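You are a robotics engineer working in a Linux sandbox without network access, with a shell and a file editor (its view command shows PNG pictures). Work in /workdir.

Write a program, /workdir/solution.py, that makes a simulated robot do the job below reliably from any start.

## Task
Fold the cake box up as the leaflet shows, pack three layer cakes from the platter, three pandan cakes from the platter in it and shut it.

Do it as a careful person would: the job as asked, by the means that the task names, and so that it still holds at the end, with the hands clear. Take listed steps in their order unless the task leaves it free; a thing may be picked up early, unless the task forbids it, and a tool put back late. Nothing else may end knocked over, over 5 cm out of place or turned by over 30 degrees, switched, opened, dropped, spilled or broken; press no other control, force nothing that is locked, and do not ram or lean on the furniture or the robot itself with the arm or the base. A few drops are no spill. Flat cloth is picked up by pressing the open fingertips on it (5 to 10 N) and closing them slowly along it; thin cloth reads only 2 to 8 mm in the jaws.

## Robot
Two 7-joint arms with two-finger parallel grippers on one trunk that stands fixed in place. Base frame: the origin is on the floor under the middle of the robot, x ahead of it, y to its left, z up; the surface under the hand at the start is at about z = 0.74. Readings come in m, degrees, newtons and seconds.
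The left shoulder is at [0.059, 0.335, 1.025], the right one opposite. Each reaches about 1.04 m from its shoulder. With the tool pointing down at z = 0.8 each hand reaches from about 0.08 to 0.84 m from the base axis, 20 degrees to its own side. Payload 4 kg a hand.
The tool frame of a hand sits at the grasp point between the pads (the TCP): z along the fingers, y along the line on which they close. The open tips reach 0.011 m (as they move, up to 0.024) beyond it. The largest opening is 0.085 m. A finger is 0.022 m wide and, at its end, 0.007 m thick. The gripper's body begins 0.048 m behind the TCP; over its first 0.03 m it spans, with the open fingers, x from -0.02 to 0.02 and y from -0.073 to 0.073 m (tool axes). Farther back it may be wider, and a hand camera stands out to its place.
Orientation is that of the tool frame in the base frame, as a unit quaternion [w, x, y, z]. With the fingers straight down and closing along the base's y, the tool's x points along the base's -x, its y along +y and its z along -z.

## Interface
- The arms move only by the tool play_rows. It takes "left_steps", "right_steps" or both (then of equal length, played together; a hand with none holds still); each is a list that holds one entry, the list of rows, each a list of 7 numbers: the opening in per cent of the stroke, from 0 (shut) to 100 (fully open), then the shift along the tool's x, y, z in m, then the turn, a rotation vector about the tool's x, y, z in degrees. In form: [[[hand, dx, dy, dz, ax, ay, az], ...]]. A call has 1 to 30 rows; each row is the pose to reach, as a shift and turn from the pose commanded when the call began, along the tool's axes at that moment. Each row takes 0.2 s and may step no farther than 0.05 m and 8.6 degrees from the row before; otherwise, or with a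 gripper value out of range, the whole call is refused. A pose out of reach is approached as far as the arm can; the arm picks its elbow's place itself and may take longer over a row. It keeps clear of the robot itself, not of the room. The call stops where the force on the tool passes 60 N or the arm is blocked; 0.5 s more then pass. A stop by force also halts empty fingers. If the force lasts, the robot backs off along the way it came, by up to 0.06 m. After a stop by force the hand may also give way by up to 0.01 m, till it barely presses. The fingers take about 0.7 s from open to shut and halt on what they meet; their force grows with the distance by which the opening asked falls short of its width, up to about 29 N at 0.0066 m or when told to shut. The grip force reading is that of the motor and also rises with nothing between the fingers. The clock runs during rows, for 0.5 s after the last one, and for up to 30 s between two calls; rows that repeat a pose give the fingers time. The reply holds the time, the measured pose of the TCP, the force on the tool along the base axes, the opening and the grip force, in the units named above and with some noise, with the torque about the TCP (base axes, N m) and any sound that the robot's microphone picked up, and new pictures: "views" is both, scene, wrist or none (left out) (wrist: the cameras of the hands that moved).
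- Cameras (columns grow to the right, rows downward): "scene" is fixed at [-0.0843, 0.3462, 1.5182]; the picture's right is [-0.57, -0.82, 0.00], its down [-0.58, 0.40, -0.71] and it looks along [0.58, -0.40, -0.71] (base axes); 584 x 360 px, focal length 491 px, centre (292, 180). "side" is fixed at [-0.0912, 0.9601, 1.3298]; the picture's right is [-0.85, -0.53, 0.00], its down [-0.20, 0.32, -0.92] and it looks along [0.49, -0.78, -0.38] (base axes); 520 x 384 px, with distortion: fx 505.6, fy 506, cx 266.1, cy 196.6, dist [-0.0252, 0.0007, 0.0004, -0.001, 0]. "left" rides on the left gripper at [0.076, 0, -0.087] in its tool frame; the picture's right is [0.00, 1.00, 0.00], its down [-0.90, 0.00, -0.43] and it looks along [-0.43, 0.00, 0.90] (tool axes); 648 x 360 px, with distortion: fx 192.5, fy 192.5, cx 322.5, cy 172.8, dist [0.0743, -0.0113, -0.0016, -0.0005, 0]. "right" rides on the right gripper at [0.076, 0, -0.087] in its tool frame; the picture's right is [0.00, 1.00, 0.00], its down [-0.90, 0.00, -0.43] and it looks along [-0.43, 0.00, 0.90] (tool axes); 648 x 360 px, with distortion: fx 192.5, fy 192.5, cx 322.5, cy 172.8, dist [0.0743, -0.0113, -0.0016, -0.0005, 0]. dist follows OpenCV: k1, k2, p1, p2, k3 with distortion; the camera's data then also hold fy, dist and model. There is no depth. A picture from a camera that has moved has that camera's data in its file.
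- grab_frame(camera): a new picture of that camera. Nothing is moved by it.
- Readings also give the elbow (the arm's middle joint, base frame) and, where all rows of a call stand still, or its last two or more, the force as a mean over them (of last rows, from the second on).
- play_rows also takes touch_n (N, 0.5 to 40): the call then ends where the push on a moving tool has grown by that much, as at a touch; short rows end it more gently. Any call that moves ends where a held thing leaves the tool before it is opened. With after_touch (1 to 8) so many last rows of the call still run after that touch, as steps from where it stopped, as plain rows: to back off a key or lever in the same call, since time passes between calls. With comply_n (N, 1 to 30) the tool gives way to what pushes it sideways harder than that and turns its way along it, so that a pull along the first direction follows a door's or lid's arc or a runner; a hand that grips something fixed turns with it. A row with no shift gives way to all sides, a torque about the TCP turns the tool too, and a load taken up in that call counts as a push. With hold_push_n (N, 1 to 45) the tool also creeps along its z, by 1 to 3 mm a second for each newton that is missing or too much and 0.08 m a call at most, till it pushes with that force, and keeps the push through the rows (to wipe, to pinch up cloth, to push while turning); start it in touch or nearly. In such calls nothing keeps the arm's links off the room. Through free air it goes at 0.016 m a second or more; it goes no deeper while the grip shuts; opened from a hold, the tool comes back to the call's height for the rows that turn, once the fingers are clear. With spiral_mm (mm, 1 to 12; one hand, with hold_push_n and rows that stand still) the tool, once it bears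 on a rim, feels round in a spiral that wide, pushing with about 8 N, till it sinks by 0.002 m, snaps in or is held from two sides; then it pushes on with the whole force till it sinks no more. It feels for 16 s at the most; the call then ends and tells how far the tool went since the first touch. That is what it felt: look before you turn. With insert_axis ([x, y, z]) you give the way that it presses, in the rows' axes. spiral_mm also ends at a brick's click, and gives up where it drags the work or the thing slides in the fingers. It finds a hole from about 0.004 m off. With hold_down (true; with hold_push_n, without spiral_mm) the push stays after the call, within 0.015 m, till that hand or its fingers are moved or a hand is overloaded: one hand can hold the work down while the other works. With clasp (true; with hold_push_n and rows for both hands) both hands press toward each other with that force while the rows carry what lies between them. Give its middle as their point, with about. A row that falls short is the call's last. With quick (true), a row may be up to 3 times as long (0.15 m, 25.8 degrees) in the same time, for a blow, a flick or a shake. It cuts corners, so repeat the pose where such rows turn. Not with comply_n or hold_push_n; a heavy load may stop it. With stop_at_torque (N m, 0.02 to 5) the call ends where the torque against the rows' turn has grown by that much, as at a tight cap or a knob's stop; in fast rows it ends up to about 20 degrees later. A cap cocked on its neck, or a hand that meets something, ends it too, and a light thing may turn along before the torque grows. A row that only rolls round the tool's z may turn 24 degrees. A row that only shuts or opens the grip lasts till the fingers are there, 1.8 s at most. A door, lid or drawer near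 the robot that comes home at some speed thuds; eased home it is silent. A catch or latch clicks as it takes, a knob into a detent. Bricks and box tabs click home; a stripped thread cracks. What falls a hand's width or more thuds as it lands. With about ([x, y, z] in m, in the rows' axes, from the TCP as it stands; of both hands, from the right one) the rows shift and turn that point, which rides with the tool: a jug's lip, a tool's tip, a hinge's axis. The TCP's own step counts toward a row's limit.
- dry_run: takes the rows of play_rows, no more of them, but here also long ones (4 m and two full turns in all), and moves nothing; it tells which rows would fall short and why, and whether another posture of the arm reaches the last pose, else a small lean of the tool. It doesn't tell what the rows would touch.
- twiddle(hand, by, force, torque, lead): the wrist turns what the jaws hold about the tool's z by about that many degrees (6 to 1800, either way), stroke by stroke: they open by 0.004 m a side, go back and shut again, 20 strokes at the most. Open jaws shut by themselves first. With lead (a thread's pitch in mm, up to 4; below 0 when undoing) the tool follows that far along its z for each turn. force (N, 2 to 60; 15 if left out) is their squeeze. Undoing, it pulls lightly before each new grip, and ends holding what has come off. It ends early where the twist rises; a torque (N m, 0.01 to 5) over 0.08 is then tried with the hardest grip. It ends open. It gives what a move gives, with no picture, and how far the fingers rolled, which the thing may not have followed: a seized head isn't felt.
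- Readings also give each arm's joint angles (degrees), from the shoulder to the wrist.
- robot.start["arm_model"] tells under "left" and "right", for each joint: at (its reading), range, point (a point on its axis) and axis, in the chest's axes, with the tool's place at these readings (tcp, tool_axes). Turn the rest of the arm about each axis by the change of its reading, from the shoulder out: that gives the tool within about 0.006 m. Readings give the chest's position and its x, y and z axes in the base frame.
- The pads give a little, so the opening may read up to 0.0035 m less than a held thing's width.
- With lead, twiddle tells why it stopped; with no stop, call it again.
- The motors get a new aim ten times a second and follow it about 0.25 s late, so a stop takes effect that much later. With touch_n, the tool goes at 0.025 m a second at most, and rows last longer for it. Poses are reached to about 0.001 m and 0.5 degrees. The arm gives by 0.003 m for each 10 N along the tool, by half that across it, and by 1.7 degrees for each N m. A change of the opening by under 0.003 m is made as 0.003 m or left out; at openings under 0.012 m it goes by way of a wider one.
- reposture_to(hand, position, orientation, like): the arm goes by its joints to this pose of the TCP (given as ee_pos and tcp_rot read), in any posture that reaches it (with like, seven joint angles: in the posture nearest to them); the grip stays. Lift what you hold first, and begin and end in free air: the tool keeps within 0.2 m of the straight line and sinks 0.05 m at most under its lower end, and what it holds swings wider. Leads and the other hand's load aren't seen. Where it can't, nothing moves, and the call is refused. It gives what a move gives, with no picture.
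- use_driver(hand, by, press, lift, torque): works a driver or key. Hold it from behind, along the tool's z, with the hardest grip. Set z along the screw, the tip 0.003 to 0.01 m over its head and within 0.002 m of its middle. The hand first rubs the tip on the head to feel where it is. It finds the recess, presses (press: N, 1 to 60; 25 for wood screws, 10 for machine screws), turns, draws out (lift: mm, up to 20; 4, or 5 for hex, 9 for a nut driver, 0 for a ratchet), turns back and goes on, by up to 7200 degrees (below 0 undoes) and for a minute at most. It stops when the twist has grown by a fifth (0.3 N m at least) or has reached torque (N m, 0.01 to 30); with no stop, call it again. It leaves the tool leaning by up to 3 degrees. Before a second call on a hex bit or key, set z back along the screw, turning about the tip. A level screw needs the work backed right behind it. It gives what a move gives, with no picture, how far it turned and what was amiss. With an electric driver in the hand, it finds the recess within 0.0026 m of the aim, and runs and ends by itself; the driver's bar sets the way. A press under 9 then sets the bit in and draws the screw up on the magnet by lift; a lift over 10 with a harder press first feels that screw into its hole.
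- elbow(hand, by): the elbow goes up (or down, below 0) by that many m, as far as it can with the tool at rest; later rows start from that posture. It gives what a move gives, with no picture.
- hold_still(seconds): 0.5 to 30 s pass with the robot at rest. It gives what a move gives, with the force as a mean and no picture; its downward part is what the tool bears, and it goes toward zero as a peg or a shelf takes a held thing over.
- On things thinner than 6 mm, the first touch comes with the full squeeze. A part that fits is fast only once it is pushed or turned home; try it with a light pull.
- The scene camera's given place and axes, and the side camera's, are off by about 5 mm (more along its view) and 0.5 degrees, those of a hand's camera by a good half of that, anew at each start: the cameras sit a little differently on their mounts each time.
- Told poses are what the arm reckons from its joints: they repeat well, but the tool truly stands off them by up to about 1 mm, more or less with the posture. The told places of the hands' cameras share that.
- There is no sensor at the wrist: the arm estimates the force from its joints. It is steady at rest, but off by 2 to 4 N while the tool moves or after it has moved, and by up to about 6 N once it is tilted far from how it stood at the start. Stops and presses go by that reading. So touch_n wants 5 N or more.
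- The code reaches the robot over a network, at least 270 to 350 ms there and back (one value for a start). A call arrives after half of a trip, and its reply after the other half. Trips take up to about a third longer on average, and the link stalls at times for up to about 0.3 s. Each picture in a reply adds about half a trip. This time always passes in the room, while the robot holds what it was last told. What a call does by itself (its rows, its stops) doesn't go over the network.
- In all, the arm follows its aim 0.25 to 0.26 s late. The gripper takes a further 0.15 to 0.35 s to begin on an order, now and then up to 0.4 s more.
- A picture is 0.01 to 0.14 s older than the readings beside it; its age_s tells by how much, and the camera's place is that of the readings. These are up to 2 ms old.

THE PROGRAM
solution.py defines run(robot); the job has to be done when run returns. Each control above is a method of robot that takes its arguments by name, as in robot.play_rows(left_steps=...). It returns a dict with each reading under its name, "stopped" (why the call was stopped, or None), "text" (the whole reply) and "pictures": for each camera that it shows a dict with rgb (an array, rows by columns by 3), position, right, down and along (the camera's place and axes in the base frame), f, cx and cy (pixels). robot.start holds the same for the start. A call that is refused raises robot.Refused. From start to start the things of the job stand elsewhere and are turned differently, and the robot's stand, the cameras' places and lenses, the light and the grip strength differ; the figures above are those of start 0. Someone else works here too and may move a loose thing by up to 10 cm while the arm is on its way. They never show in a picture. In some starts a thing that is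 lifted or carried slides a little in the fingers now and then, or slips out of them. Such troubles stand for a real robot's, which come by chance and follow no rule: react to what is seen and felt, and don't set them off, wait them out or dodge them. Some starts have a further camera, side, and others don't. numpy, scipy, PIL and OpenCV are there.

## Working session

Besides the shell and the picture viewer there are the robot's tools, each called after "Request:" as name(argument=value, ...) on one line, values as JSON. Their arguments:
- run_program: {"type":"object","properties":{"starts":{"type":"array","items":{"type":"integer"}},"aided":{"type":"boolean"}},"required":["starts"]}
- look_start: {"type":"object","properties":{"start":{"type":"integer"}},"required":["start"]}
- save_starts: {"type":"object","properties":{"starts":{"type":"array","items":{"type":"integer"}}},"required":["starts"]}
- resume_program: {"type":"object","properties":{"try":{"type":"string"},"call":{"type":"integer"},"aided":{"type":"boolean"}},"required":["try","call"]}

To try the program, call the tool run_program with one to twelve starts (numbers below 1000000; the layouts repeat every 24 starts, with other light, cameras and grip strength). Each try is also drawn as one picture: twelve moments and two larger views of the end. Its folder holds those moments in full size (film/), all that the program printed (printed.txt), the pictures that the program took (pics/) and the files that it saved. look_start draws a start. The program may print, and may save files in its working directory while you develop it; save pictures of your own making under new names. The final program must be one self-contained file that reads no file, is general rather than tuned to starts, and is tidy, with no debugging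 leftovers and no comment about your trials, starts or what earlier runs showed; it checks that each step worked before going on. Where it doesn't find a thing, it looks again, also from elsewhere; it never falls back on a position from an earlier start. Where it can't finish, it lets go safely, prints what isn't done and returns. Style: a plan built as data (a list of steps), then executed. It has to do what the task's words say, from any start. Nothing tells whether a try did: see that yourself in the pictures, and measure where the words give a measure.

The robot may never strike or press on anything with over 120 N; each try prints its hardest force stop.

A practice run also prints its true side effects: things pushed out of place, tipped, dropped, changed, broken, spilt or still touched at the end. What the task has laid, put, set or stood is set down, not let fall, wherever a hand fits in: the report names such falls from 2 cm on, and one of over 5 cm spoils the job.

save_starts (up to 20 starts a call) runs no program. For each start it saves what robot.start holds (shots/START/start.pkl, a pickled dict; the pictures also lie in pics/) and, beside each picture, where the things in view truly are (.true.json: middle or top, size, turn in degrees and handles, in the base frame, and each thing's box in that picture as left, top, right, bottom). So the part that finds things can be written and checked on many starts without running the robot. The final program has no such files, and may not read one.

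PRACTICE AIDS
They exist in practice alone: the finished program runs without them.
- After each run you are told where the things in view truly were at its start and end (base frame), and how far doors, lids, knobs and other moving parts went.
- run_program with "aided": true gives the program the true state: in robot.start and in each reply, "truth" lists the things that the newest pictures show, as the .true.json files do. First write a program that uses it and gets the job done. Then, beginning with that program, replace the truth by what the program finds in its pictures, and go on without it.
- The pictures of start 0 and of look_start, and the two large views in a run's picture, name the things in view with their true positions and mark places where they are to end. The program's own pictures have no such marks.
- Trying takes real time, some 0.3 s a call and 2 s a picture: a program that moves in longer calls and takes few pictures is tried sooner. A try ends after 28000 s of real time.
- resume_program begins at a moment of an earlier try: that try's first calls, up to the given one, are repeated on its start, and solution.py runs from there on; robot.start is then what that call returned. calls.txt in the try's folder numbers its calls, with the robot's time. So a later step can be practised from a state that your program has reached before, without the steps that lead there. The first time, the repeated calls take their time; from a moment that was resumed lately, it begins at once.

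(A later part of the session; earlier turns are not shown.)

```bash
cd /workdir; ls; cat lib1.py
```

```text
e1.py
e_sq.py
fit.py
geo.py
kin.py
lib0.py
lib1.py
mock.py
pics
rect.py
runs
shots
solution.py
st.py
start0
v
import numpy as np, cv2, json, pickle, time, re
from scipy.spatial.transform import Rotation as Rot, Slerp
np.set_printoptions(precision=4,suppress=True,linewidth=200)

def quat_R(q): return Rot.from_quat([q[1],q[2],q[3],q[0]]).as_matrix()
def R_quat(R):
    q=Rot.from_matrix(R).as_quat(); return [float(q[3]),float(q[0]),float(q[1]),float(q[2])]
def unit(v): v=np.asarray(v,float); return v/np.linalg.norm(v)
def axes(z,x=None,y=None):
    z=unit(z)
    if x is not None:
        x=np.asarray(x,float); x=unit(x-z*(x@z)); y=np.cross(z,x)
    else:
        y=np.asarray(y,float); y=unit(y-z*(y@z)); x=np.cross(y,z)
    return np.stack([x,y,z],1)
def rot(axis,deg): return Rot.from_rotvec(unit(axis)*np.radians(deg)).as_matrix()

class Abort(Exception): pass
DOWN=np.diag([1.,-1,-1]); MID={'left':-90,'right':60}
def split(h,R):
    z=-R[:,2]; ax=np.cross([0,0,1],z); n=np.linalg.norm(ax)
    sw=ax/n*np.degrees(np.arctan2(n,z[2])) if n>1e-9 else np.zeros(3)
    x=Rot.from_rotvec(-sw,degrees=True).apply(R[:,0]); psi=np.degrees(np.arctan2(x[1],x[0]))
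    return np.array([sw[0],sw[1],(psi-MID[h]+180)%360-180+MID[h]])
def join(a): return Rot.from_rotvec([a[0],a[1],0],degrees=True).as_matrix()@rot([0,0,1],a[2])@DOWN
MODEL={'left': {'at': [-5.81, 19.54, -24.33, 84.35, 8.13, 77.94, 160.97], 'range': [[-175.0, 175.0], [-126.0, 126.0], [-175.0, 175.0], [2.0, 145.0], [-175.0, 175.0], [-117.0, 117.0], [-175.0, 175.0]], 'point': [[0.06, 0.33, -0.1284], [0.0595, 0.3353, 0.0], [0.1288, 0.3488, 0.1983], [0.197, 0.3499, 0.3974], [0.3878, 0.2776, 0.3544], [0.4856, 0.2437, 0.3321], [0.4853, 0.2437, 0.1646]], 'axis': [[0.0, 0.0, -1.0], [-0.1012, 0.9949, 0.0], [0.3328, 0.0339, 0.9424], [0.2941, 0.9458, -0.1378], [0.9244, -0.3181, -0.2106], [0.3255, 0.9455, 0.0004], [-0.0014, 0.001, -1.0]], 'slides': [False, False, False, False, False, False, False], 'tcp': [0.4851, 0.2438, 0.0226], 'tool_axes': [[-1.0, -0.0006, 0.0014], [-0.0006, 1.0, 0.001], [-0.0014, 0.001, -1.0]]}, 'right': {'at': [-1.26, 19.53, -39.86, 81.61, 12.49, 83.22, 141.71], 'range': [[-175.0, 175.0], [-126.0, 126.0], [-175.0, 175.0], [2.0, 145.0], [-175.0, 175.0], [-117.0, 117.0], [-175.0, 175.0]], 'point': [[0.06, -0.33, -0.1284], [0.0599, -0.3354, 0.0], [0.1301, -0.3433, 0.1983], [0.1966, -0.3399, 0.3979], [0.3551, -0.2063, 0.375], [0.4374, -0.1408, 0.3627], [0.4376, -0.1405, 0.1953]], 'axis': [[0.0, 0.0, 1.0], [0.022, 0.9998, 0.0], [-0.3342, 0.0074, -0.9425], [-0.587, 0.7807, 0.2143], [-0.7783, -0.6171, 0.1163], [-0.6213, 0.7836, -0.0005], [-0.0017, -0.0006, 1.0]], 'slides': [False, False, False, False, False, False, False], 'tcp': [0.4378, -0.1404, 0.0532], 'tool_axes': [[-1.0, -0.0021, -0.0017], [-0.0021, 1.0, 0.0006], [0.0017, 0.0006, -1.0]]}}
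STIFF=np.array([940.]*4+[350.]*3)
class Kin:
    def __init__(s,start,h):
        m=start.get('arm_model',MODEL)[h]; o=np.array([0,0,1.025])
        s.at=np.array(m['at'],float); s.pt=o+np.array(m['point']); s.ax=np.array(m['axis']); s.tcp=o+np.array(m['tcp'])
    def jac(s,q):
        R=np.eye(3); t=np.zeros(3); P=[];W=[]
        for a,p,d in zip(s.ax,s.pt,np.radians(np.asarray(q)-s.at)):
            P.append(R@p+t); W.append(R@a)
            Q=Rot.from_rotvec(a*d).as_matrix(); t=t+R@(p-Q@p); R=R@Q
        return np.vstack([np.cross(W,R@s.tcp+t-np.array(P)).T,np.array(W).T])
def balls(p,R,g):
    w=g*0.425; t=tipz(g)*1000
    S=[(0,k*(w+5),t-d,11) for k in(1,-1) for d in(9,27)]+[(0,k*(w+18),t-48,17) for k in(1,-1)]+[(0,k*(50+w*0.2),-62,17) for k in(1,-1)]
    S+=[(0,0,-85,38),(0,0,-125,42),(0,0,-170,47),(0,0,-220,47),(0,0,-270,50),(0,0,-310,60),(-46,0,-88,24),(78,0,-95,27)]
    S=np.array(S)/1000; return p+S[:,:3]@R.T,S[:,3]
def gap(a,b):
    A,ra=balls(*a); Bq,rb=balls(*b); return (np.linalg.norm(A[:,None]-Bq[None],axis=2)-ra[:,None]-rb[None]).min()
class Rig:
    def __init__(s,robot):
        s.r=robot; s.last=robot.start; s.p={}; s.R={}; s.g={}; s.K={}
        for h in('left','right'):
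            s.K[h]=Kin(robot.start,h)
            s.sync(h); s.g[h]=float(np.clip(s.last[h+'_width']/0.085*100,0,100))
    def sync(s,h):
        s.p[h]=np.array(s.last[h+'_ee_pos'],float); s.R[h]=quat_R(s.last[h+'_tcp_rot'])
    def command(s,h,w):
        p=s.p[h] if w[0] is None else np.asarray(w[0],float); R=s.R[h] if w[1] is None else w[1]
        g=s.g[h] if len(w)<3 or w[2] is None else w[2]
        if len(w)>3 and w[3] is not None:
            J=s.K[h].jac(s.last[h+'_joint angles']); f=np.asarray(w[3],float)
            d=J@(J.T@np.r_[f,np.cross(R[:,2]*0.02,f)]/STIFF)
            p=p+d[:3]+R[:,2]*(R[:,2]@f)*0.0003; R=Rot.from_rotvec(d[3:]).as_matrix()@R
        return p,R,g
    def rows(s,h,poses):
        return [[float(g)]+[float(v) for v in s.R[h].T@(p-s.p[h])]+[float(v) for v in np.degrees(Rot.from_matrix(s.R[h].T@R).as_rotvec())] for p,R,g in poses]
    def go(s,step=0.045,turn=8.0,left=None,right=None,**kw):
        W={h:[s.command(h,w) for w in (way if isinstance(way,list) else [way])] for h,way in(('left',left),('right',right)) if way is not None}
        return s.play(W,step,turn,kw)
    def play(s,W,step,turn,kw):
        m=max(len(v) for v in W.values()); P={h:[] for h in W}; at={h:(s.p[h],s.R[h],s.g[h]) for h in W}
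        for k in range(m):
            to={h:W[h][min(k,len(W[h])-1)] for h in W}; ab={h:(split(h,at[h][1]),split(h,to[h][1])) for h in W}
            n=max(1,int(np.ceil(max(max(np.linalg.norm(to[h][0]-at[h][0])/step,(np.linalg.norm((ab[h][1]-ab[h][0])[:2])+abs(ab[h][1]-ab[h][0])[2])/turn) for h in W)-1e-6)))
            for h in W:
                for i in range(1,n+1): P[h].append((at[h][0]+(to[h][0]-at[h][0])*i/n,join(ab[h][0]+(ab[h][1]-ab[h][0])*i/n),to[h][2]))
            at=to
        n=len(P[next(iter(P))]); i=0
        G=[gap(*[P[h][k] if h in P else (s.p[h],s.R[h],s.g[h]) for h in('left','right')]) for k in range(n)]
        if min(G)<0.003: print('gap %.0f row %d/%d'%(min(G)*1000,np.argmin(G),n))
        if min(G)<-0.004: raise Abort('hands would touch')
        while i<n:
            k=min(30,n-i)
            while max(np.degrees(Rot.from_matrix(s.R[h].T@q[1]).magnitude()) for h in P for q in P[h][i:i+k])>150: k-=1
            a=dict(kw)
            if i+k<n: a.pop('views',None)
            s.last=s.r.play_rows(**{h+'_steps':[s.rows(h,P[h][i:i+k])] for h in P},**a)
            for h in P: s.p[h],s.R[h],s.g[h]=P[h][i+k-1]
            pickle.dump(dict(cmd={h:(s.p[h],s.R[h]) for h in s.p},r={k:v for k,v in s.last.items() if k!='pictures'}),open('log.pkl','ab'))
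            why=s.last['stopped']
            if why:
                row=re.search(r'row (\d+)',why); row=i+(int(row.group(1))-1 if row else k-1)
                rest={h:P[h][row:] if h in P else [(s.p[h],s.R[h],s.g[h])] for h in s.p}
                for h in s.p: s.sync(h)
                if 'left the tool' in why: return s.play(rest,step,turn,kw)
                print('STOP',why[:120])
                if 'touch' in why: return s.last
                raise Abort('stopped')
            i+=k
        for h in P:
            e=np.array(s.last[h+'_ee_pos'])-s.p[h]
            ea=np.degrees(Rot.from_matrix(s.R[h].T@quat_R(s.last[h+'_tcp_rot'])).magnitude())
            if np.linalg.norm(e)>0.035 or ea>6: raise Abort(f"OFF {h} {e} {ea} {s.last[h+'_joint angles']}")
        return s.last
    def snap(s,cam,name):
        r=s.r.grab_frame(camera=cam); p=r['pictures'][cam]
        cv2.imwrite(name+'.png',p['rgb'][:,:,::-1]); pickle.dump(p,open(name+'.pkl','wb'))
        return r
def UP(ax=0,ay=0): return unit([np.tan(np.radians(ax)),np.tan(np.radians(ay)),1])
def hand(B,pt,up,cam,g=0,off=(0,0,0),push=None):
    R=B.R@axes(-np.asarray(up,float),x=(*cam,0)[:3])
    return (B.P(pt)-R@(np.array([0,0,tipz(g)])+np.asarray(off)/1000),R,g,None if push is None else B.R@np.asarray(push,float))
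def FF(g,B):
    return ' '.join(h[0]+str(np.round(np.array(g.last[h+'_wrist_force'])@B.R).astype(int)).replace(' ',',').replace(',,',',').replace('[,','[') for h in('left','right'))
def say(tag,g,B,*K):
    b=tr(g.last).get('box'); 
    print(tag,ang(g.last,*K),'' if b is None else '(%.0f %.0f %.0f %.0f t%d)'%(*B.inv(b[:3]),(b[3]-B.yaw+180)%360-180,b[4]),FF(g,B))
CAMP=np.array([0.076,0,-0.087]); CAMA=np.array([-0.432,0,0.902])
def cam_pose(pos,look,up):
    """tool pose that puts the camera at pos looking along look, picture up along up"""
    a=unit(look); d=-np.asarray(up,float); d=unit(d-a*(d@a)); r=np.cross(d,a)
    C=np.stack([r,d,a],1)
    Ct=np.stack([[0,1,0],[-0.902,0,-0.432],CAMA],1)
    R=C@Ct.T; u,_,v=np.linalg.svd(R); R=u@v
    return np.asarray(pos)-R@CAMP,R

def tipz(g):
    y=g/100*0.0425-0.0049
    return 0.011+np.sqrt(0.05715**2-y*y)-0.0430-0.0006*(1-g/100)
class Box:
    def __init__(s,x,y,yaw,z=0.74):
        s.o=np.array([x,y,z]); s.R=rot([0,0,1],yaw); s.yaw=yaw
    def P(s,v): return s.o+s.R@(np.asarray(v,float)/1000)
    def inv(s,p): return (np.asarray(p)-s.o)@s.R*1000
    def pose(s,tip,z,cam,g=0,off=(0,0,0)):
        R=s.R@axes(z,x=cam)
        return (s.P(tip)-R@(np.array([0,0,tipz(g)])+np.asarray(off)/1000),R,g)
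def lean(dirxy,deg):
    """tool z for a hand whose body leans toward dirxy"""
    d=unit([dirxy[0],dirxy[1],0]); a=np.radians(deg)
    return -d*np.sin(a)+np.array([0,0,-np.cos(a)])
SHORT={'front wall':'FW','right front ear':'RFE','left front ear':'LFE','wall top':'TOP','right side':'RS','left side':'LS','inner wall':'IW','back wall':'BW','left back ear':'LBE','right back ear':'RBE','lid':'LID','left lid wing':'LW','right lid wing':'RW','lid flap':'FL'}
def tr(r):
    o={}
    for t in r.get('truth') or []:
        n=t['name']
        if n=='cake box': o['box']=(*t['centre'],t['yaw'],t['tilt'])
        elif 'now' in t: o[SHORT[n[9:]]]=round(t['now'])
    return o
def show(tag,r):
    print(tag,'t%.0f'%r['clock'] if 'clock' in r else '',' '.join(f'{k}={v}' for k,v in sorted(tr(r).items())),*(['FL',np.round(r['left_wrist_force']).astype(int),'FR',np.round(r['right_wrist_force']).astype(int)] if 'left_wrist_force' in r else []))
def truebox(r):
    T={t['name']:t for t in r['truth']}; b=T['cake box']
    return Box(b['centre'][0],b['centre'][1],b['yaw'])
def brief(tag,r,*keys):
    t=tr(r); T={SHORT[x['name'][9:]]:x['now'] for x in r.get('truth') or [] if 'now' in x}
    print(tag,' '.join(f'{k}={T.get(k)}' for k in keys),t.get('box'),*(['FL',np.round(r['left_wrist_force']).astype(int),'FR',np.round(r['right_wrist_force']).astype(int)] if 'left_wrist_force' in r else []))
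def run(robot):
    try: main(robot)
    except Abort as e: print('ABORT',e)
def dev(g,B):
    r=g.last; o=[]
    for h in('left','right'):
        e=(np.array(r[h+'_ee_pos'])-g.p[h])@B.R*1000; F=np.array(r[h+'_wrist_force'])@B.R
        o.append('%5.1f %4.1f F%3.0f %3.0f'%(e[0],e[2],F[0],F[2]))
    return ' | '.join(o)
def ang(r,*K):
    T={SHORT[x['name'][9:]]:x['now'] for x in r.get('truth') or [] if 'now' in x}
    return ' '.join(f'{k}={T.get(k)}' for k in K)

def snd(r): return [l for l in r['text'].split('\n') if 'sound' in l or 'click' in l or 'heard' in l]
```

```bash
cd /workdir; cat st.py; cat e1.py
```

```text
cos=lambda d: np.cos(np.radians(d)); sin=lambda d: np.sin(np.radians(d))
def both(L): return dict(left=[w['left'] for w in L],right=[w['right'] for w in L])
def enter(g,B,**T):
    def park(h,R,gg,z=160):
        y=-210 if h=='left' else 210
        return (B.P([0,y,z+25]),R,gg)
    g.go(**{h:[(np.r_[g.p[h][:2],max(g.p[h][2],0.74+0.11)],None),park(h,g.R[h],None),park(h,T[h][1],T[h][2]),T[h]] for h in T})
def drag(g,B,T):
    H=lambda B,z,f=0: dict(left=hand(B,[0,-90,z],UP(0,-15),[-1,0],push=(0,0,-f)),right=hand(B,[0,70,z],UP(0,15),[-1,0],push=(0,0,-f)))
    g.go(**H(B,120)); g.go(**H(B,12)); g.go(**H(B,5,10),step=0.004)
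    g.go(**H(T,5,10),step=0.01,turn=3)
    g.go(**H(T,20)); r=g.go(**H(T,120),views='both'); say('drag',g,T)
    return truebox(r)
def sides(g,B):
    K=('RS','LS')
    def W(x,z,f=0,ov=0): return dict(left=hand(B,[x,0,z],UP(-ov,0),[1,0],70,(-11,0,0),(-f,0,0)),right=hand(B,[-x,0,z],UP(ov,0),[-1,0],70,(-11,0,0),(f,0,0)))
    A=lambda th,f,low=0: W(91.5+49*cos(th)-f*0.08,49*sin(th)-low,f)
    enter(g,B,**W(155,90)); g.go(**W(155,10)); g.go(**both([W(155,-0.5),W(140,-0.5),A(0,24,0.5)]),step=0.004); say('clamp',g,B,*K)
    for th,f in ((12,24),(24,22),(35,18)): g.go(**A(th,f,0.5),step=0.003); say(f'th{th}',g,B,*K)
    g.go(**both([A(25,3),W(150,12),W(150,0)]),step=0.005); say('rel',g,B,*K)
    g.go(**both([W(139,0),A(25,12,12),A(35,10,13),A(50,6,14)]),step=0.004); say('50',g,B,*K)
    C=lambda th,rad=39: W(91.5+rad*cos(th)+1.5*sin(th),1.5+rad*sin(th)-1.5*cos(th),4,-max(0,th-90)/5)
    for ths in ((70,90),(105,120),(135,150),(162,)): g.go(**both([C(t) for t in ths]),step=0.006); say(f'th{ths[-1]}',g,B,*K)
    g.go(**both([C(120),C(100),W(115,45),W(125,120)]),step=0.012,views='both'); say('rel',g,B,*K,'RFE','LFE','RBE','LBE')
    return truebox(g.last)

def HOLD(B,h,z,f=0):
    e=1 if h=='right' else -1
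    return hand(B,[0,e*23,z],UP(0,e*25),[0,1],70,push=(0,0,-f))
def hold(g,B,h,f=20,**other):
    enter(g,B,**{h:HOLD(B,h,110)},**other); g.go(**{h:HOLD(B,h,15)}); g.go(**{h:HOLD(B,h,7.4,f)},step=0.004); say('hold',g,B)
def unhold(g,B,h):
    g.go(**{h:HOLD(B,h,12)},step=0.006); g.go(**{h:HOLD(B,h,120)},views='both'); say('free',g,B,'RFE','LFE','RBE','LBE','RS','LS','FW','TOP','IW')
    return truebox(g.last)
def ears(g,B,end):
    h,o=('left','right') if end<0 else ('right','left')
    up=UP(0,end*15)
    def F(sx,x,y,z,w): return hand(B,[sx*(x+w/2),end*y,z],up,[0,-end],w/0.85)
    hold(g,B,o,**{h:F(1,100,115,110,55)})
    for sx in (1,-1):
        name=('R' if sx>0 else 'L')+('F' if end<0 else 'B')+'E'; K=(name,name[0]+'S')
        def E(ph):
            n=np.array([cos(ph),sin(ph)]); c=np.array([94-36*sin(ph),73+36*cos(ph)])+n*(1.5+6*abs(n[0])+10*abs(n[1]))
            return F(sx,c[0]+6,c[1]-4,20,55)
        g.go(**{h:[F(sx,145,105,85,55),F(sx,145,105,20,55)]})
        g.go(**{h:[E(a) for a in (0,20,40,60,80,100,120,135)]},step=0.008); say(f'ph135',g,B,*K)
        g.go(**{h:[F(sx,70,38,20,35)]*2+[F(sx,75,36,20,22)]*2+[F(sx,80,36,20,13)]*3},step=0.008); say(f'sq',g,B,*K)
        g.go(**{h:[F(sx,72,36,20,24)]*2+[F(sx,60,36,20,36)]*2+[F(sx,44,36,20,50)]*3+[F(sx,44,40,45,50),F(sx,50,50,85,55)]},step=0.012); say('rel',g,B,*K)
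def touch(B,c,n,up,cam,f=0):
    """shut fingers whose foremost corner along n lies at c (y and z; x is the middle of the tips)"""
    R=axes(-np.asarray(up,float),x=(*cam,0)[:3]); n=np.asarray(n,float)
    V=np.array([(a*u,b*v,w) for u,v,w in((11,7,0),(8,13.5,-5.5)) for a in(1,-1) for b in(1,-1)])@R.T
    v=V[np.argmax(V@n)]*(np.abs(n)>1e-6)
    return hand(B,np.asarray(c)-v,up,cam,0,push=n*f)
def front(g,B):
    K=('FW','TOP','IW','RS','LS')
    def F(y,z,w=60,f=(0,0)): return hand(B,[40,y,z],UP(12,0),[1,0],w/0.85,off=(0,w/2,0),push=(0,*f))
    P=lambda y,z,f=0,ly=0: hand(B,[0,y,z],UP(0,-ly),[0,1],45,(11,0,0),(0,f,0))
    Q=lambda th,f,d=0,low=0.5: P(-76.5-(101.5-d)*cos(th),(101.5-d)*sin(th)-low,f)
    Hd=lambda f: (*HOLD(B,'right',7.4)[:3],B.R@np.array([0,-f,-35]))
    enter(g,B,left=P(-190,90)); g.go(left=P(-190,10),right=Hd(0),step=0.02); g.go(left=[P(-190,-0.5),P(-179,-0.5),Q(0,11)],right=[Hd(0),Hd(0),Hd(6)],step=0.004,views='both'); say('clamp',g,B,*K)
    g.go(left=[Q(th,10,d) for th,d in ((8,1),(16,4),(22,8))],step=0.004); say(f'22',g,B,*K)
    g.go(left=[Q(14,2,3),P(-190,15),P(-195,60)],right=[Hd(0)],step=0.008); say('rel',g,B,*K)
    G=lambda y,z,f=0,x=10: hand(B,[x,y,z],UP(4,0),[1,0],0,push=(0,f,0))
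    g.go(left=[G(-200,60)]); g.go(left=G(-200,15)); g.go(left=G(-200,2),step=0.005)
    A=lambda th,d,f: G(-76.5-(101.5-d)*cos(th)-13.5,(101.5-d)*sin(th)-(14 if th<20 else 18),f)
    for L in (((9,1,8),(18,4,7)),((30,6,6),(42,7,5)),((55,7,4),(66,7,4))): g.go(left=[A(*a) for a in L],step=0.006); say(f'A{L[-1][0]}',g,B,*K)
    def wall(ph,io,s):
        d=lambda a: np.array([-cos(a),sin(a)]); n=np.array([sin(io),cos(io)])
        return np.array([-76.5,1.5])+49*d(ph)+7*d(ph+min(90,(io-ph)*0.45))+s*d(io)-1.5*n,(0,*n)
    def T(ph,io,s,f,x=40,lx=12):
        c,n=wall(ph,io,s); return touch(B,(x,*c),n,UP(lx,-5),[1,0],f)
    def U(ph,io,s,f,lift=0):
        c,n=wall(ph,io,s); return touch(B,(-60,c[0],c[1]+lift),n,UP(-18,10),[0,1],f)
    K+=('RFE','LFE')
    for a in ((55,112,24,4,20,6),(72,130,21,5,30,9),(85,150,19,7),(85,170,19,9),(85,190,20,10),(86,205,21,10)):
        g.go(left=[T(*a)],step=0.005); say(f'T{a[:2]}',g,B,*K)
    g.go(right=[HOLD(B,'right',15),HOLD(B,'right',75),U(87,205,30,0,30)],step=0.02,views='both'); say('off',g,B,*K)
    g.go(right=[U(87,205,30,0,5),U(88,215,29,8)],step=0.005); say('over',g,B,*K)
    g.go(right=[U(88,222,29,8),U(88,230,29,8)],left=[T(86,205,21,0),F(-50,75,0)],step=0.006); say('230',g,B,*K)
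    g.go(left=[F(-86,75,66)]*4); g.go(left=[F(-86,24,66),F(-80,24,66)],step=0.01); say('straddle',g,B,*K)
    g.go(left=[F(-79,24,w) for w in range(62,18,-4)]+[F(-78.5,24,18)]*2); say('w18',g,B,*K)
    r=g.go(left=[F(-76,24,10)]*2+[F(-73.5,24,0)]*4,right=[U(88,230,29,0,6),U(88,205,35,0,40)],step=0.01,views='both'); say('w0',g,B,*K); print(snd(r),r['left_width'])
    r=g.go(left=[F(-73.5,24,0,(0,-8))]*3,step=0.005); say('down',g,B,*K)
    E=lambda x,z,f=0: hand(B,[x,73,z],UP(0,10),[0,1],0,push=(0,0,-f))
    g.go(right=[E(0,80)],step=0.03)
    for sx in (1,-1):
        g.go(right=[E(sx*42,70),E(sx*42,55)],step=0.02)
        g.go(right=[E(sx*42,47),E(sx*39,43,10),E(sx*35.5,38.5,20),E(sx*35.5,38.5,20)],step=0.004,views='both'); say('ear',g,B,*K,'RBE','LBE')
        g.go(right=[E(sx*38,50),E(sx*38,70)],step=0.01)
    Z=lambda z,f=0: hand(B,[-60,-71,z],UP(-18,3),[0,1],0,push=(0,0,-f))
    g.go(right=[E(-50,90),Z(90),Z(65)],step=0.02,views='both'); say('up',g,B,*K,'RBE','LBE')
    for f in (10,20,30,40):
        r=g.go(left=[F(-73.5,22,0,(0,-20))],right=[Z(56,f)]*3,step=0.005); say(f'down{f}',g,B,*K); print(snd(r),r['left_width'])
    g.snap('right','a'); g.snap('left','b')
    g.go(left=[F(-73.5,24,0)]*2+[F(-93,24,40)]*4,right=[Z(54,20)],step=0.005); say('open',g,B,*K); print(snd(g.last))
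    g.go(left=[F(-93,100,40)],right=Z(130),views='both'); say('up',g,B,*K)
def main(robot):
    g=Rig(robot); B=truebox(robot.start)
    hold(g,B,'right')
    front(g,B)
```

Request:
resume_program(try="029_start0", call=51, aided=true)

```text
start 0: the program ran to its end; ended at 239 s after 45 calls; force stops 0; side effects: none; picture: runs/038_start0/film.png
truly, at the start (base frame, m): cake box middle [0.507, -0.184, 0.741], turned -159.0 degrees; layer cake middle [0.502, 0.212, 0.755], turned -82.0 degrees; cake box inside top [0.507, -0.185, 0.743], turned -159.0 degrees; layer cake middle [0.363, 0.197, 0.755], turned -80.0 degrees; layer cake middle [0.433, 0.204, 0.755], turned -89.0 degrees; pandan cake middle [0.37, 0.127, 0.755], turned -84.0 degrees; pandan cake middle [0.51, 0.142, 0.755], turned 16.0 degrees; pandan cake middle [0.44, 0.135, 0.755], turned -34.0 degrees; platter middle [0.436, 0.171, 0.746], turned -84.0 degrees; cake box front wall middle [0.47, -0.089, 0.741], turned to -0.0 degrees (shut 90.0, open 0.0); cake box right front ear middle [0.362, -0.13, 0.741], turned to -0.0 degrees (shut 90.0, open 0.0); cake box wall top middle [0.46, -0.064, 0.741], turned to -0.0 degrees (shut 90.0, open 0.0); cake box right side middle [0.399, -0.226, 0.741], turned to 0.0 degrees (shut 90.0, open 0.0); cake box inner wall middle [0.45, -0.038, 0.741], turned to 0.0 degrees (shut 90.0, open 0.0); cake box left front ear middle [0.578, -0.046, 0.741], turned to -0.0 degrees (shut 90.0, open 0.0); cake box back wall middle [0.544, -0.278, 0.741], turned to -0.0 degrees (shut 90.0, open 0.0)
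truly, at the end (base frame, m): cake box middle [0.455, -0.162, 0.742], turned -175.0 degrees; layer cake middle [0.502, 0.212, 0.755], turned -82.0 degrees; cake box inside top [0.455, -0.164, 0.743], turned -175.0 degrees; layer cake middle [0.363, 0.197, 0.755], turned -80.0 degrees; layer cake middle [0.433, 0.204, 0.755], turned -89.0 degrees; pandan cake middle [0.37, 0.127, 0.755], turned -84.0 degrees; pandan cake middle [0.51, 0.142, 0.755], turned 16.0 degrees; pandan cake middle [0.44, 0.135, 0.755], turned -34.0 degrees; cake box wall top middle [0.449, -0.089, 0.791], turned to 84.1 degrees (shut 90.0, open 0.0); cake box right front ear middle [0.386, -0.095, 0.767], turned to 89.6 degrees (shut 90.0, open 0.0); cake box inner wall middle [0.449, -0.093, 0.767], turned to 95.0 degrees (shut 90.0, open 0.0); cake box front wall middle [0.448, -0.086, 0.766], turned to 89.4 degrees (shut 90.0, open 0.0); cake box left front ear middle [0.51, -0.084, 0.765], turned to 89.6 degrees (shut 90.0, open 0.0); cake box right side middle [0.364, -0.171, 0.766], turned to 89.0 degrees (shut 90.0, open 0.0); cake box left side middle [0.546, -0.154, 0.766], turned to 91.5 degrees (shut 90.0, open 0.0); cake box right back ear middle [0.397, -0.24, 0.766], turned to 91.5 degrees (shut 90.0, open 0.0)
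truly, parts that move: cake box front wall turns from 90 (shut) to 0 (open) degrees: -0 at the start, -0 to 92.5 on the way, 89.4 at the end; cake box right front ear turns from 90 (shut) to 0 (open) degrees: -0 at the start, -0 to 114.5 on the way, 89.6 at the end; cake box wall top turns from 90 (shut) to 0 (open) degrees: -0 at the start, -0 to 84.2 on the way, 84.1 at the end; cake box right side turns from 90 (shut) to 0 (open) degrees: 0 at the start, 0 to 89.1 on the way, 89 at the end; cake box inner wall turns from 90 (shut) to 0 (open) degrees: 0 at the start, 0 to 121.9 on the way, 95 at the end; cake box left front ear turns from 90 (shut) to 0 (open) degrees: -0 at the start, -0 to 108.8 on the way, 89.6 at the end; cake box back wall turns from 90 (shut) to 0 (open) degrees: -0 at the start, -0.2 to -0 on the way, -0 at the end; cake box left side turns from 90 (shut) to 0 (open) degrees: 81.6 at the start, 81.6 to 91.9 on the way, 91.5 at the end
8.4 RS=76.8 LS=81.6 (-1 0 1 0 t0) l[-2,-5,-1] r[1,0,34]
A66 FW=36.0 TOP=23.8 IW=39.5 RS=76.8 LS=None (-1 0 1 0 t0) l[-1,-4,1] r[1,0,34]
T(55, 112) FW=42.9 TOP=28.9 IW=46.7 RS=76.8 LS=None RFE=90.7 LFE=None (-1 0 1 0 t0) l[-5,-5,3] r[1,1,35]
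T(72, 130) FW=55.5 TOP=32.8 IW=49.5 RS=76.8 LS=None RFE=90.7 LFE=None (-1 0 1 0 t0) l[-4,-4,3] r[1,1,34]
T(85, 150) FW=75.3 TOP=32.6 IW=47.6 RS=76.8 LS=None RFE=90.7 LFE=None (-1 0 1 0 t0) l[-3,1,2] r[1,0,34]
T(85, 170) FW=75.6 TOP=38.1 IW=54.2 RS=76.9 LS=None RFE=91.4 LFE=None (-1 0 1 0 t0) l[-2,1,6] r[0,1,34]
T(85, 190) FW=91.1 TOP=38.4 IW=54.6 RS=81.8 LS=None RFE=113.5 LFE=None (-1 0 1 0 t0) l[0,0,10] r[1,0,34]
T(86, 205) FW=91.6 TOP=39.1 IW=54.6 RS=82.5 LS=None RFE=114.5 LFE=None (-1 0 1 0 t0) l[2,-1,20] r[0,1,34]
off FW=92.5 TOP=37.9 IW=55.5 RS=82.1 LS=82.3 RFE=107.2 LFE=108.8 (-1 1 1 0 t0) l[2,0,25] r[-1,2,-1]
over FW=91.9 TOP=30.9 IW=70.0 RS=83.4 LS=83.7 RFE=105.1 LFE=106.8 (-1 1 1 0 t0) l[0,-1,21] r[5,8,26]
230 FW=88.0 TOP=45.3 IW=87.8 RS=84.8 LS=84.8 RFE=89.7 LFE=89.7 (-2 -8 2 1 t0) l[-2,0,-2] r[0,2,3]
straddle FW=88.1 TOP=43.8 IW=89.3 RS=84.7 LS=84.7 RFE=89.8 LFE=89.8 (-5 -5 1 5 t0) l[-2,-1,0] r[-1,2,2]
w18 FW=89.3 TOP=45.3 IW=112.9 RS=86.2 LS=86.2 RFE=89.5 LFE=89.5 (4 -1 3 -1 t1) l[-2,1,-1] r[-1,1,-1]
w0 FW=90.6 TOP=57.3 IW=121.9 RS=87.6 LS=87.6 RFE=90.0 LFE=90.0 (3 1 2 0 t0) l[-2,0,0] r[1,0,-1]
[] 0.0093
down FW=90.5 TOP=58.6 IW=120.7 RS=87.7 LS=87.7 RFE=90.0 LFE=90.0 (3 -0 2 0 t0) l[-2,-1,7] r[1,0,-1]
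ear FW=90.5 TOP=60.0 IW=119.5 RS=88.7 LS=None RFE=90.0 LFE=None RBE=94.1 LBE=90.8 (3 -1 1 0 t0) l[-3,-1,7] r[-2,-1,16]
ear FW=90.5 TOP=60.4 IW=119.1 RS=89.1 LS=91.9 RFE=90.0 LFE=None RBE=None LBE=92.3 (3 -1 1 0 t0) l[-3,0,6] r[-1,2,20]
up FW=90.5 TOP=60.3 IW=119.1 RS=89.1 LS=91.8 RFE=90.0 LFE=90.0 RBE=91.5 LBE=None (3 -1 2 0 t0) l[-2,-1,6] r[0,0,-1]
down10 FW=90.5 TOP=60.6 IW=118.9 RS=89.1 LS=91.8 RFE=90.0 LFE=90.0 (3 -1 2 0 t0) l[-2,-2,22] r[0,0,8]
[] 0.0093
down20 FW=90.5 TOP=61.3 IW=118.3 RS=89.1 LS=91.8 RFE=90.0 LFE=89.9 (3 -1 2 0 t0) l[-2,-1,22] r[-1,-1,17]
[] 0.0093
down30 FW=90.2 TOP=67.8 IW=112.2 RS=89.1 LS=91.8 RFE=89.7 LFE=89.7 (3 -1 2 0 t0) l[-3,-1,20] r[0,0,27]
[] 0.0093
down40 FW=89.9 TOP=70.9 IW=109.2 RS=89.1 LS=91.8 RFE=89.6 LFE=89.6 (3 -1 2 0 t0) l[-3,0,20] r[-2,0,34]
[] 0.0093
open FW=89.5 TOP=84.2 IW=95.0 RS=89.0 LS=91.5 RFE=89.6 LFE=89.6 (3 -1 2 0 t0) l[-2,-1,0] r[0,1,18]
['heard: click, click']
up FW=89.4 TOP=84.1 IW=95.0 RS=89.0 LS=91.5 RFE=89.6 LFE=89.6 (4 -0 2 0 t0) l[-2,0,-1] r[-3,0,0]
```

View /workdir/runs/038_start0/film.png

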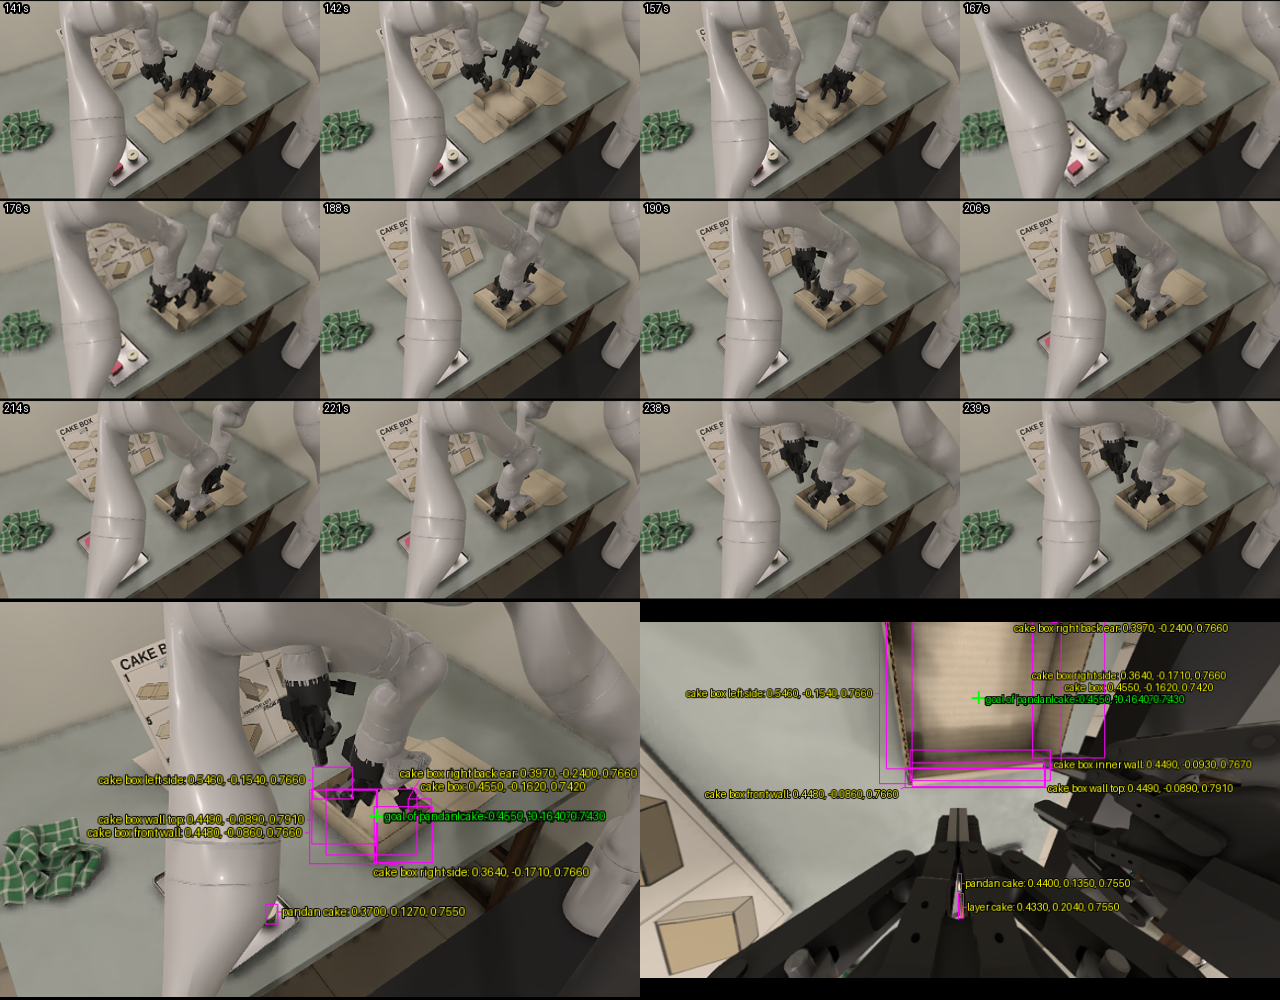

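```bash
cd /workdir; cp st.py st_038.py; cat runs/038_start0/printed.txt | head -20; cat runs/038_start0/calls.txt | tail -50; ls runs/038_start0 runs/038_start0/pics
```

```text
hold  (-1 0 1 0 t0) l[-1,1,-2] r[2,1,22]
clamp FW=0.0 TOP=-0.0 IW=-0.0 RS=76.8 LS=81.6 (-1 0 1 0 t0) l[1,-14,,1] r[1,5,34]
22 FW=-0.0 TOP=19.4 IW=31.0 RS=76.8 LS=81.6 (-1 0 1 0 t0) l[0,-14,,6] r[1,5,34]
rel FW=None TOP=5.8 IW=12.0 RS=76.8 LS=81.6 (-1 0 1 0 t0) l[-1,0,-1] r[1,0,34]
A18 FW=-0.0 TOP=13.8 IW=24.9 RS=76.8 LS=81.6 (-1 0 1 0 t0) l[-3,-10,,2] r[1,1,34]
A42 FW=11.8 TOP=22.2 IW=38.4 RS=76.8 LS=81.6 (-1 0 1 0 t0) l[-2,-5,-1] r[1,0,34]
A66 FW=36.0 TOP=23.8 IW=39.5 RS=76.8 LS=None (-1 0 1 0 t0) l[-1,-4,1] r[1,0,34]
T(55, 112) FW=42.9 TOP=28.9 IW=46.7 RS=76.8 LS=None RFE=90.7 LFE=None (-1 0 1 0 t0) l[-5,-5,3] r[1,1,35]
T(72, 130) FW=55.5 TOP=32.8 IW=49.5 RS=76.8 LS=None RFE=90.7 LFE=None (-1 0 1 0 t0) l[-4,-4,3] r[1,1,34]
T(85, 150) FW=75.3 TOP=32.6 IW=47.6 RS=76.8 LS=None RFE=90.7 LFE=None (-1 0 1 0 t0) l[-3,1,2] r[1,0,34]
T(85, 170) FW=75.6 TOP=38.1 IW=54.2 RS=76.9 LS=None RFE=91.4 LFE=None (-1 0 1 0 t0) l[-2,1,6] r[0,1,34]
T(85, 190) FW=91.1 TOP=38.4 IW=54.6 RS=81.8 LS=None RFE=113.5 LFE=None (-1 0 1 0 t0) l[0,0,10] r[1,0,34]
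T(86, 205) FW=91.6 TOP=39.1 IW=54.6 RS=82.5 LS=None RFE=114.5 LFE=None (-1 0 1 0 t0) l[2,-1,20] r[0,1,34]
off FW=92.5 TOP=37.9 IW=55.5 RS=82.1 LS=82.3 RFE=107.2 LFE=108.8 (-1 1 1 0 t0) l[2,0,25] r[-1,2,-1]
over FW=91.9 TOP=30.9 IW=70.0 RS=83.4 LS=83.7 RFE=105.1 LFE=106.8 (-1 1 1 0 t0) l[0,-1,21] r[5,8,26]
230 FW=88.0 TOP=45.3 IW=87.8 RS=84.8 LS=84.8 RFE=89.7 LFE=89.7 (-2 -8 2 1 t0) l[-2,0,-2] r[0,2,3]
straddle FW=88.1 TOP=43.8 IW=89.3 RS=84.7 LS=84.7 RFE=89.8 LFE=89.8 (-5 -5 1 5 t0) l[-2,-1,0] r[-1,2,2]
w18 FW=89.3 TOP=45.3 IW=112.9 RS=86.2 LS=86.2 RFE=89.5 LFE=89.5 (4 -1 3 -1 t1) l[-2,1,-1] r[-1,1,-1]
w0 FW=90.6 TOP=57.3 IW=121.9 RS=87.6 LS=87.6 RFE=90.0 LFE=90.0 (3 1 2 0 t0) l[-2,0,0] r[1,0,-1]
[] 0.0093
47 134.6 s play_rows
48 138.3 s play_rows
49 139.8 s play_rows
50 140.8 s play_rows
51 142.4 s play_rows
52 146.1 s play_rows
53 147.5 s play_rows
54 149.8 s play_rows
55 152.7 s play_rows
56 154.5 s play_rows
57 157.2 s play_rows
58 160.7 s play_rows
59 164.0 s play_rows
60 167.2 s play_rows
61 168.3 s play_rows
62 169.7 s play_rows
63 171.7 s play_rows
64 173.9 s play_rows
65 176.4 s play_rows
66 178.0 s play_rows
67 179.8 s play_rows
68 181.6 s play_rows
69 182.8 s play_rows
70 184.5 s play_rows
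71 185.7 s play_rows
72 187.6 s play_rows
73 190.2 s play_rows
74 193.3 s play_rows
75 195.5 s play_rows
76 197.1 s play_rows
77 199.4 s play_rows
78 202.8 s play_rows
79 205.6 s play_rows
80 207.7 s play_rows
81 209.8 s play_rows
82 211.4 s play_rows
83 214.0 s play_rows
84 216.2 s play_rows
85 218.0 s play_rows
86 220.6 s play_rows
87 222.7 s play_rows
88 226.0 s play_rows
89 228.3 s play_rows
90 229.9 s play_rows
91 231.6 s play_rows
92 233.2 s play_rows
93 233.5 s grab_frame
94 234.1 s grab_frame
95 236.8 s play_rows
96 238.2 s play_rows
runs/038_start0:
a.pkl
a.png
b.pkl
b.png
calls.txt
film
film.png
log.pkl
pics
printed.txt
solution.py

runs/038_start0/pics:
073_right.json
073_right.png
073_scene.json
073_scene.png
080_left.json
080_left.png
080_right.json
080_right.png
080_scene.json
080_scene.png
098_right.json
098_right.png
098_scene.json
098_scene.png
099_left.json
099_left.png
099_right.json
099_right.png
099_scene.json
099_scene.png
106_left.json
106_left.png
106_right.json
106_right.png
106_scene.json
106_scene.png
110_right.json
110_right.png
110_scene.json
110_scene.png
113_right.json
113_right.png
113_scene.json
113_scene.png
115_right.json
115_right.png
115_scene.json
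115_scene.png
120_right.json
120_right.png
121_left.json
121_left.png
123_left.json
123_left.png
123_right.json
123_right.png
123_scene.json
123_scene.png
```

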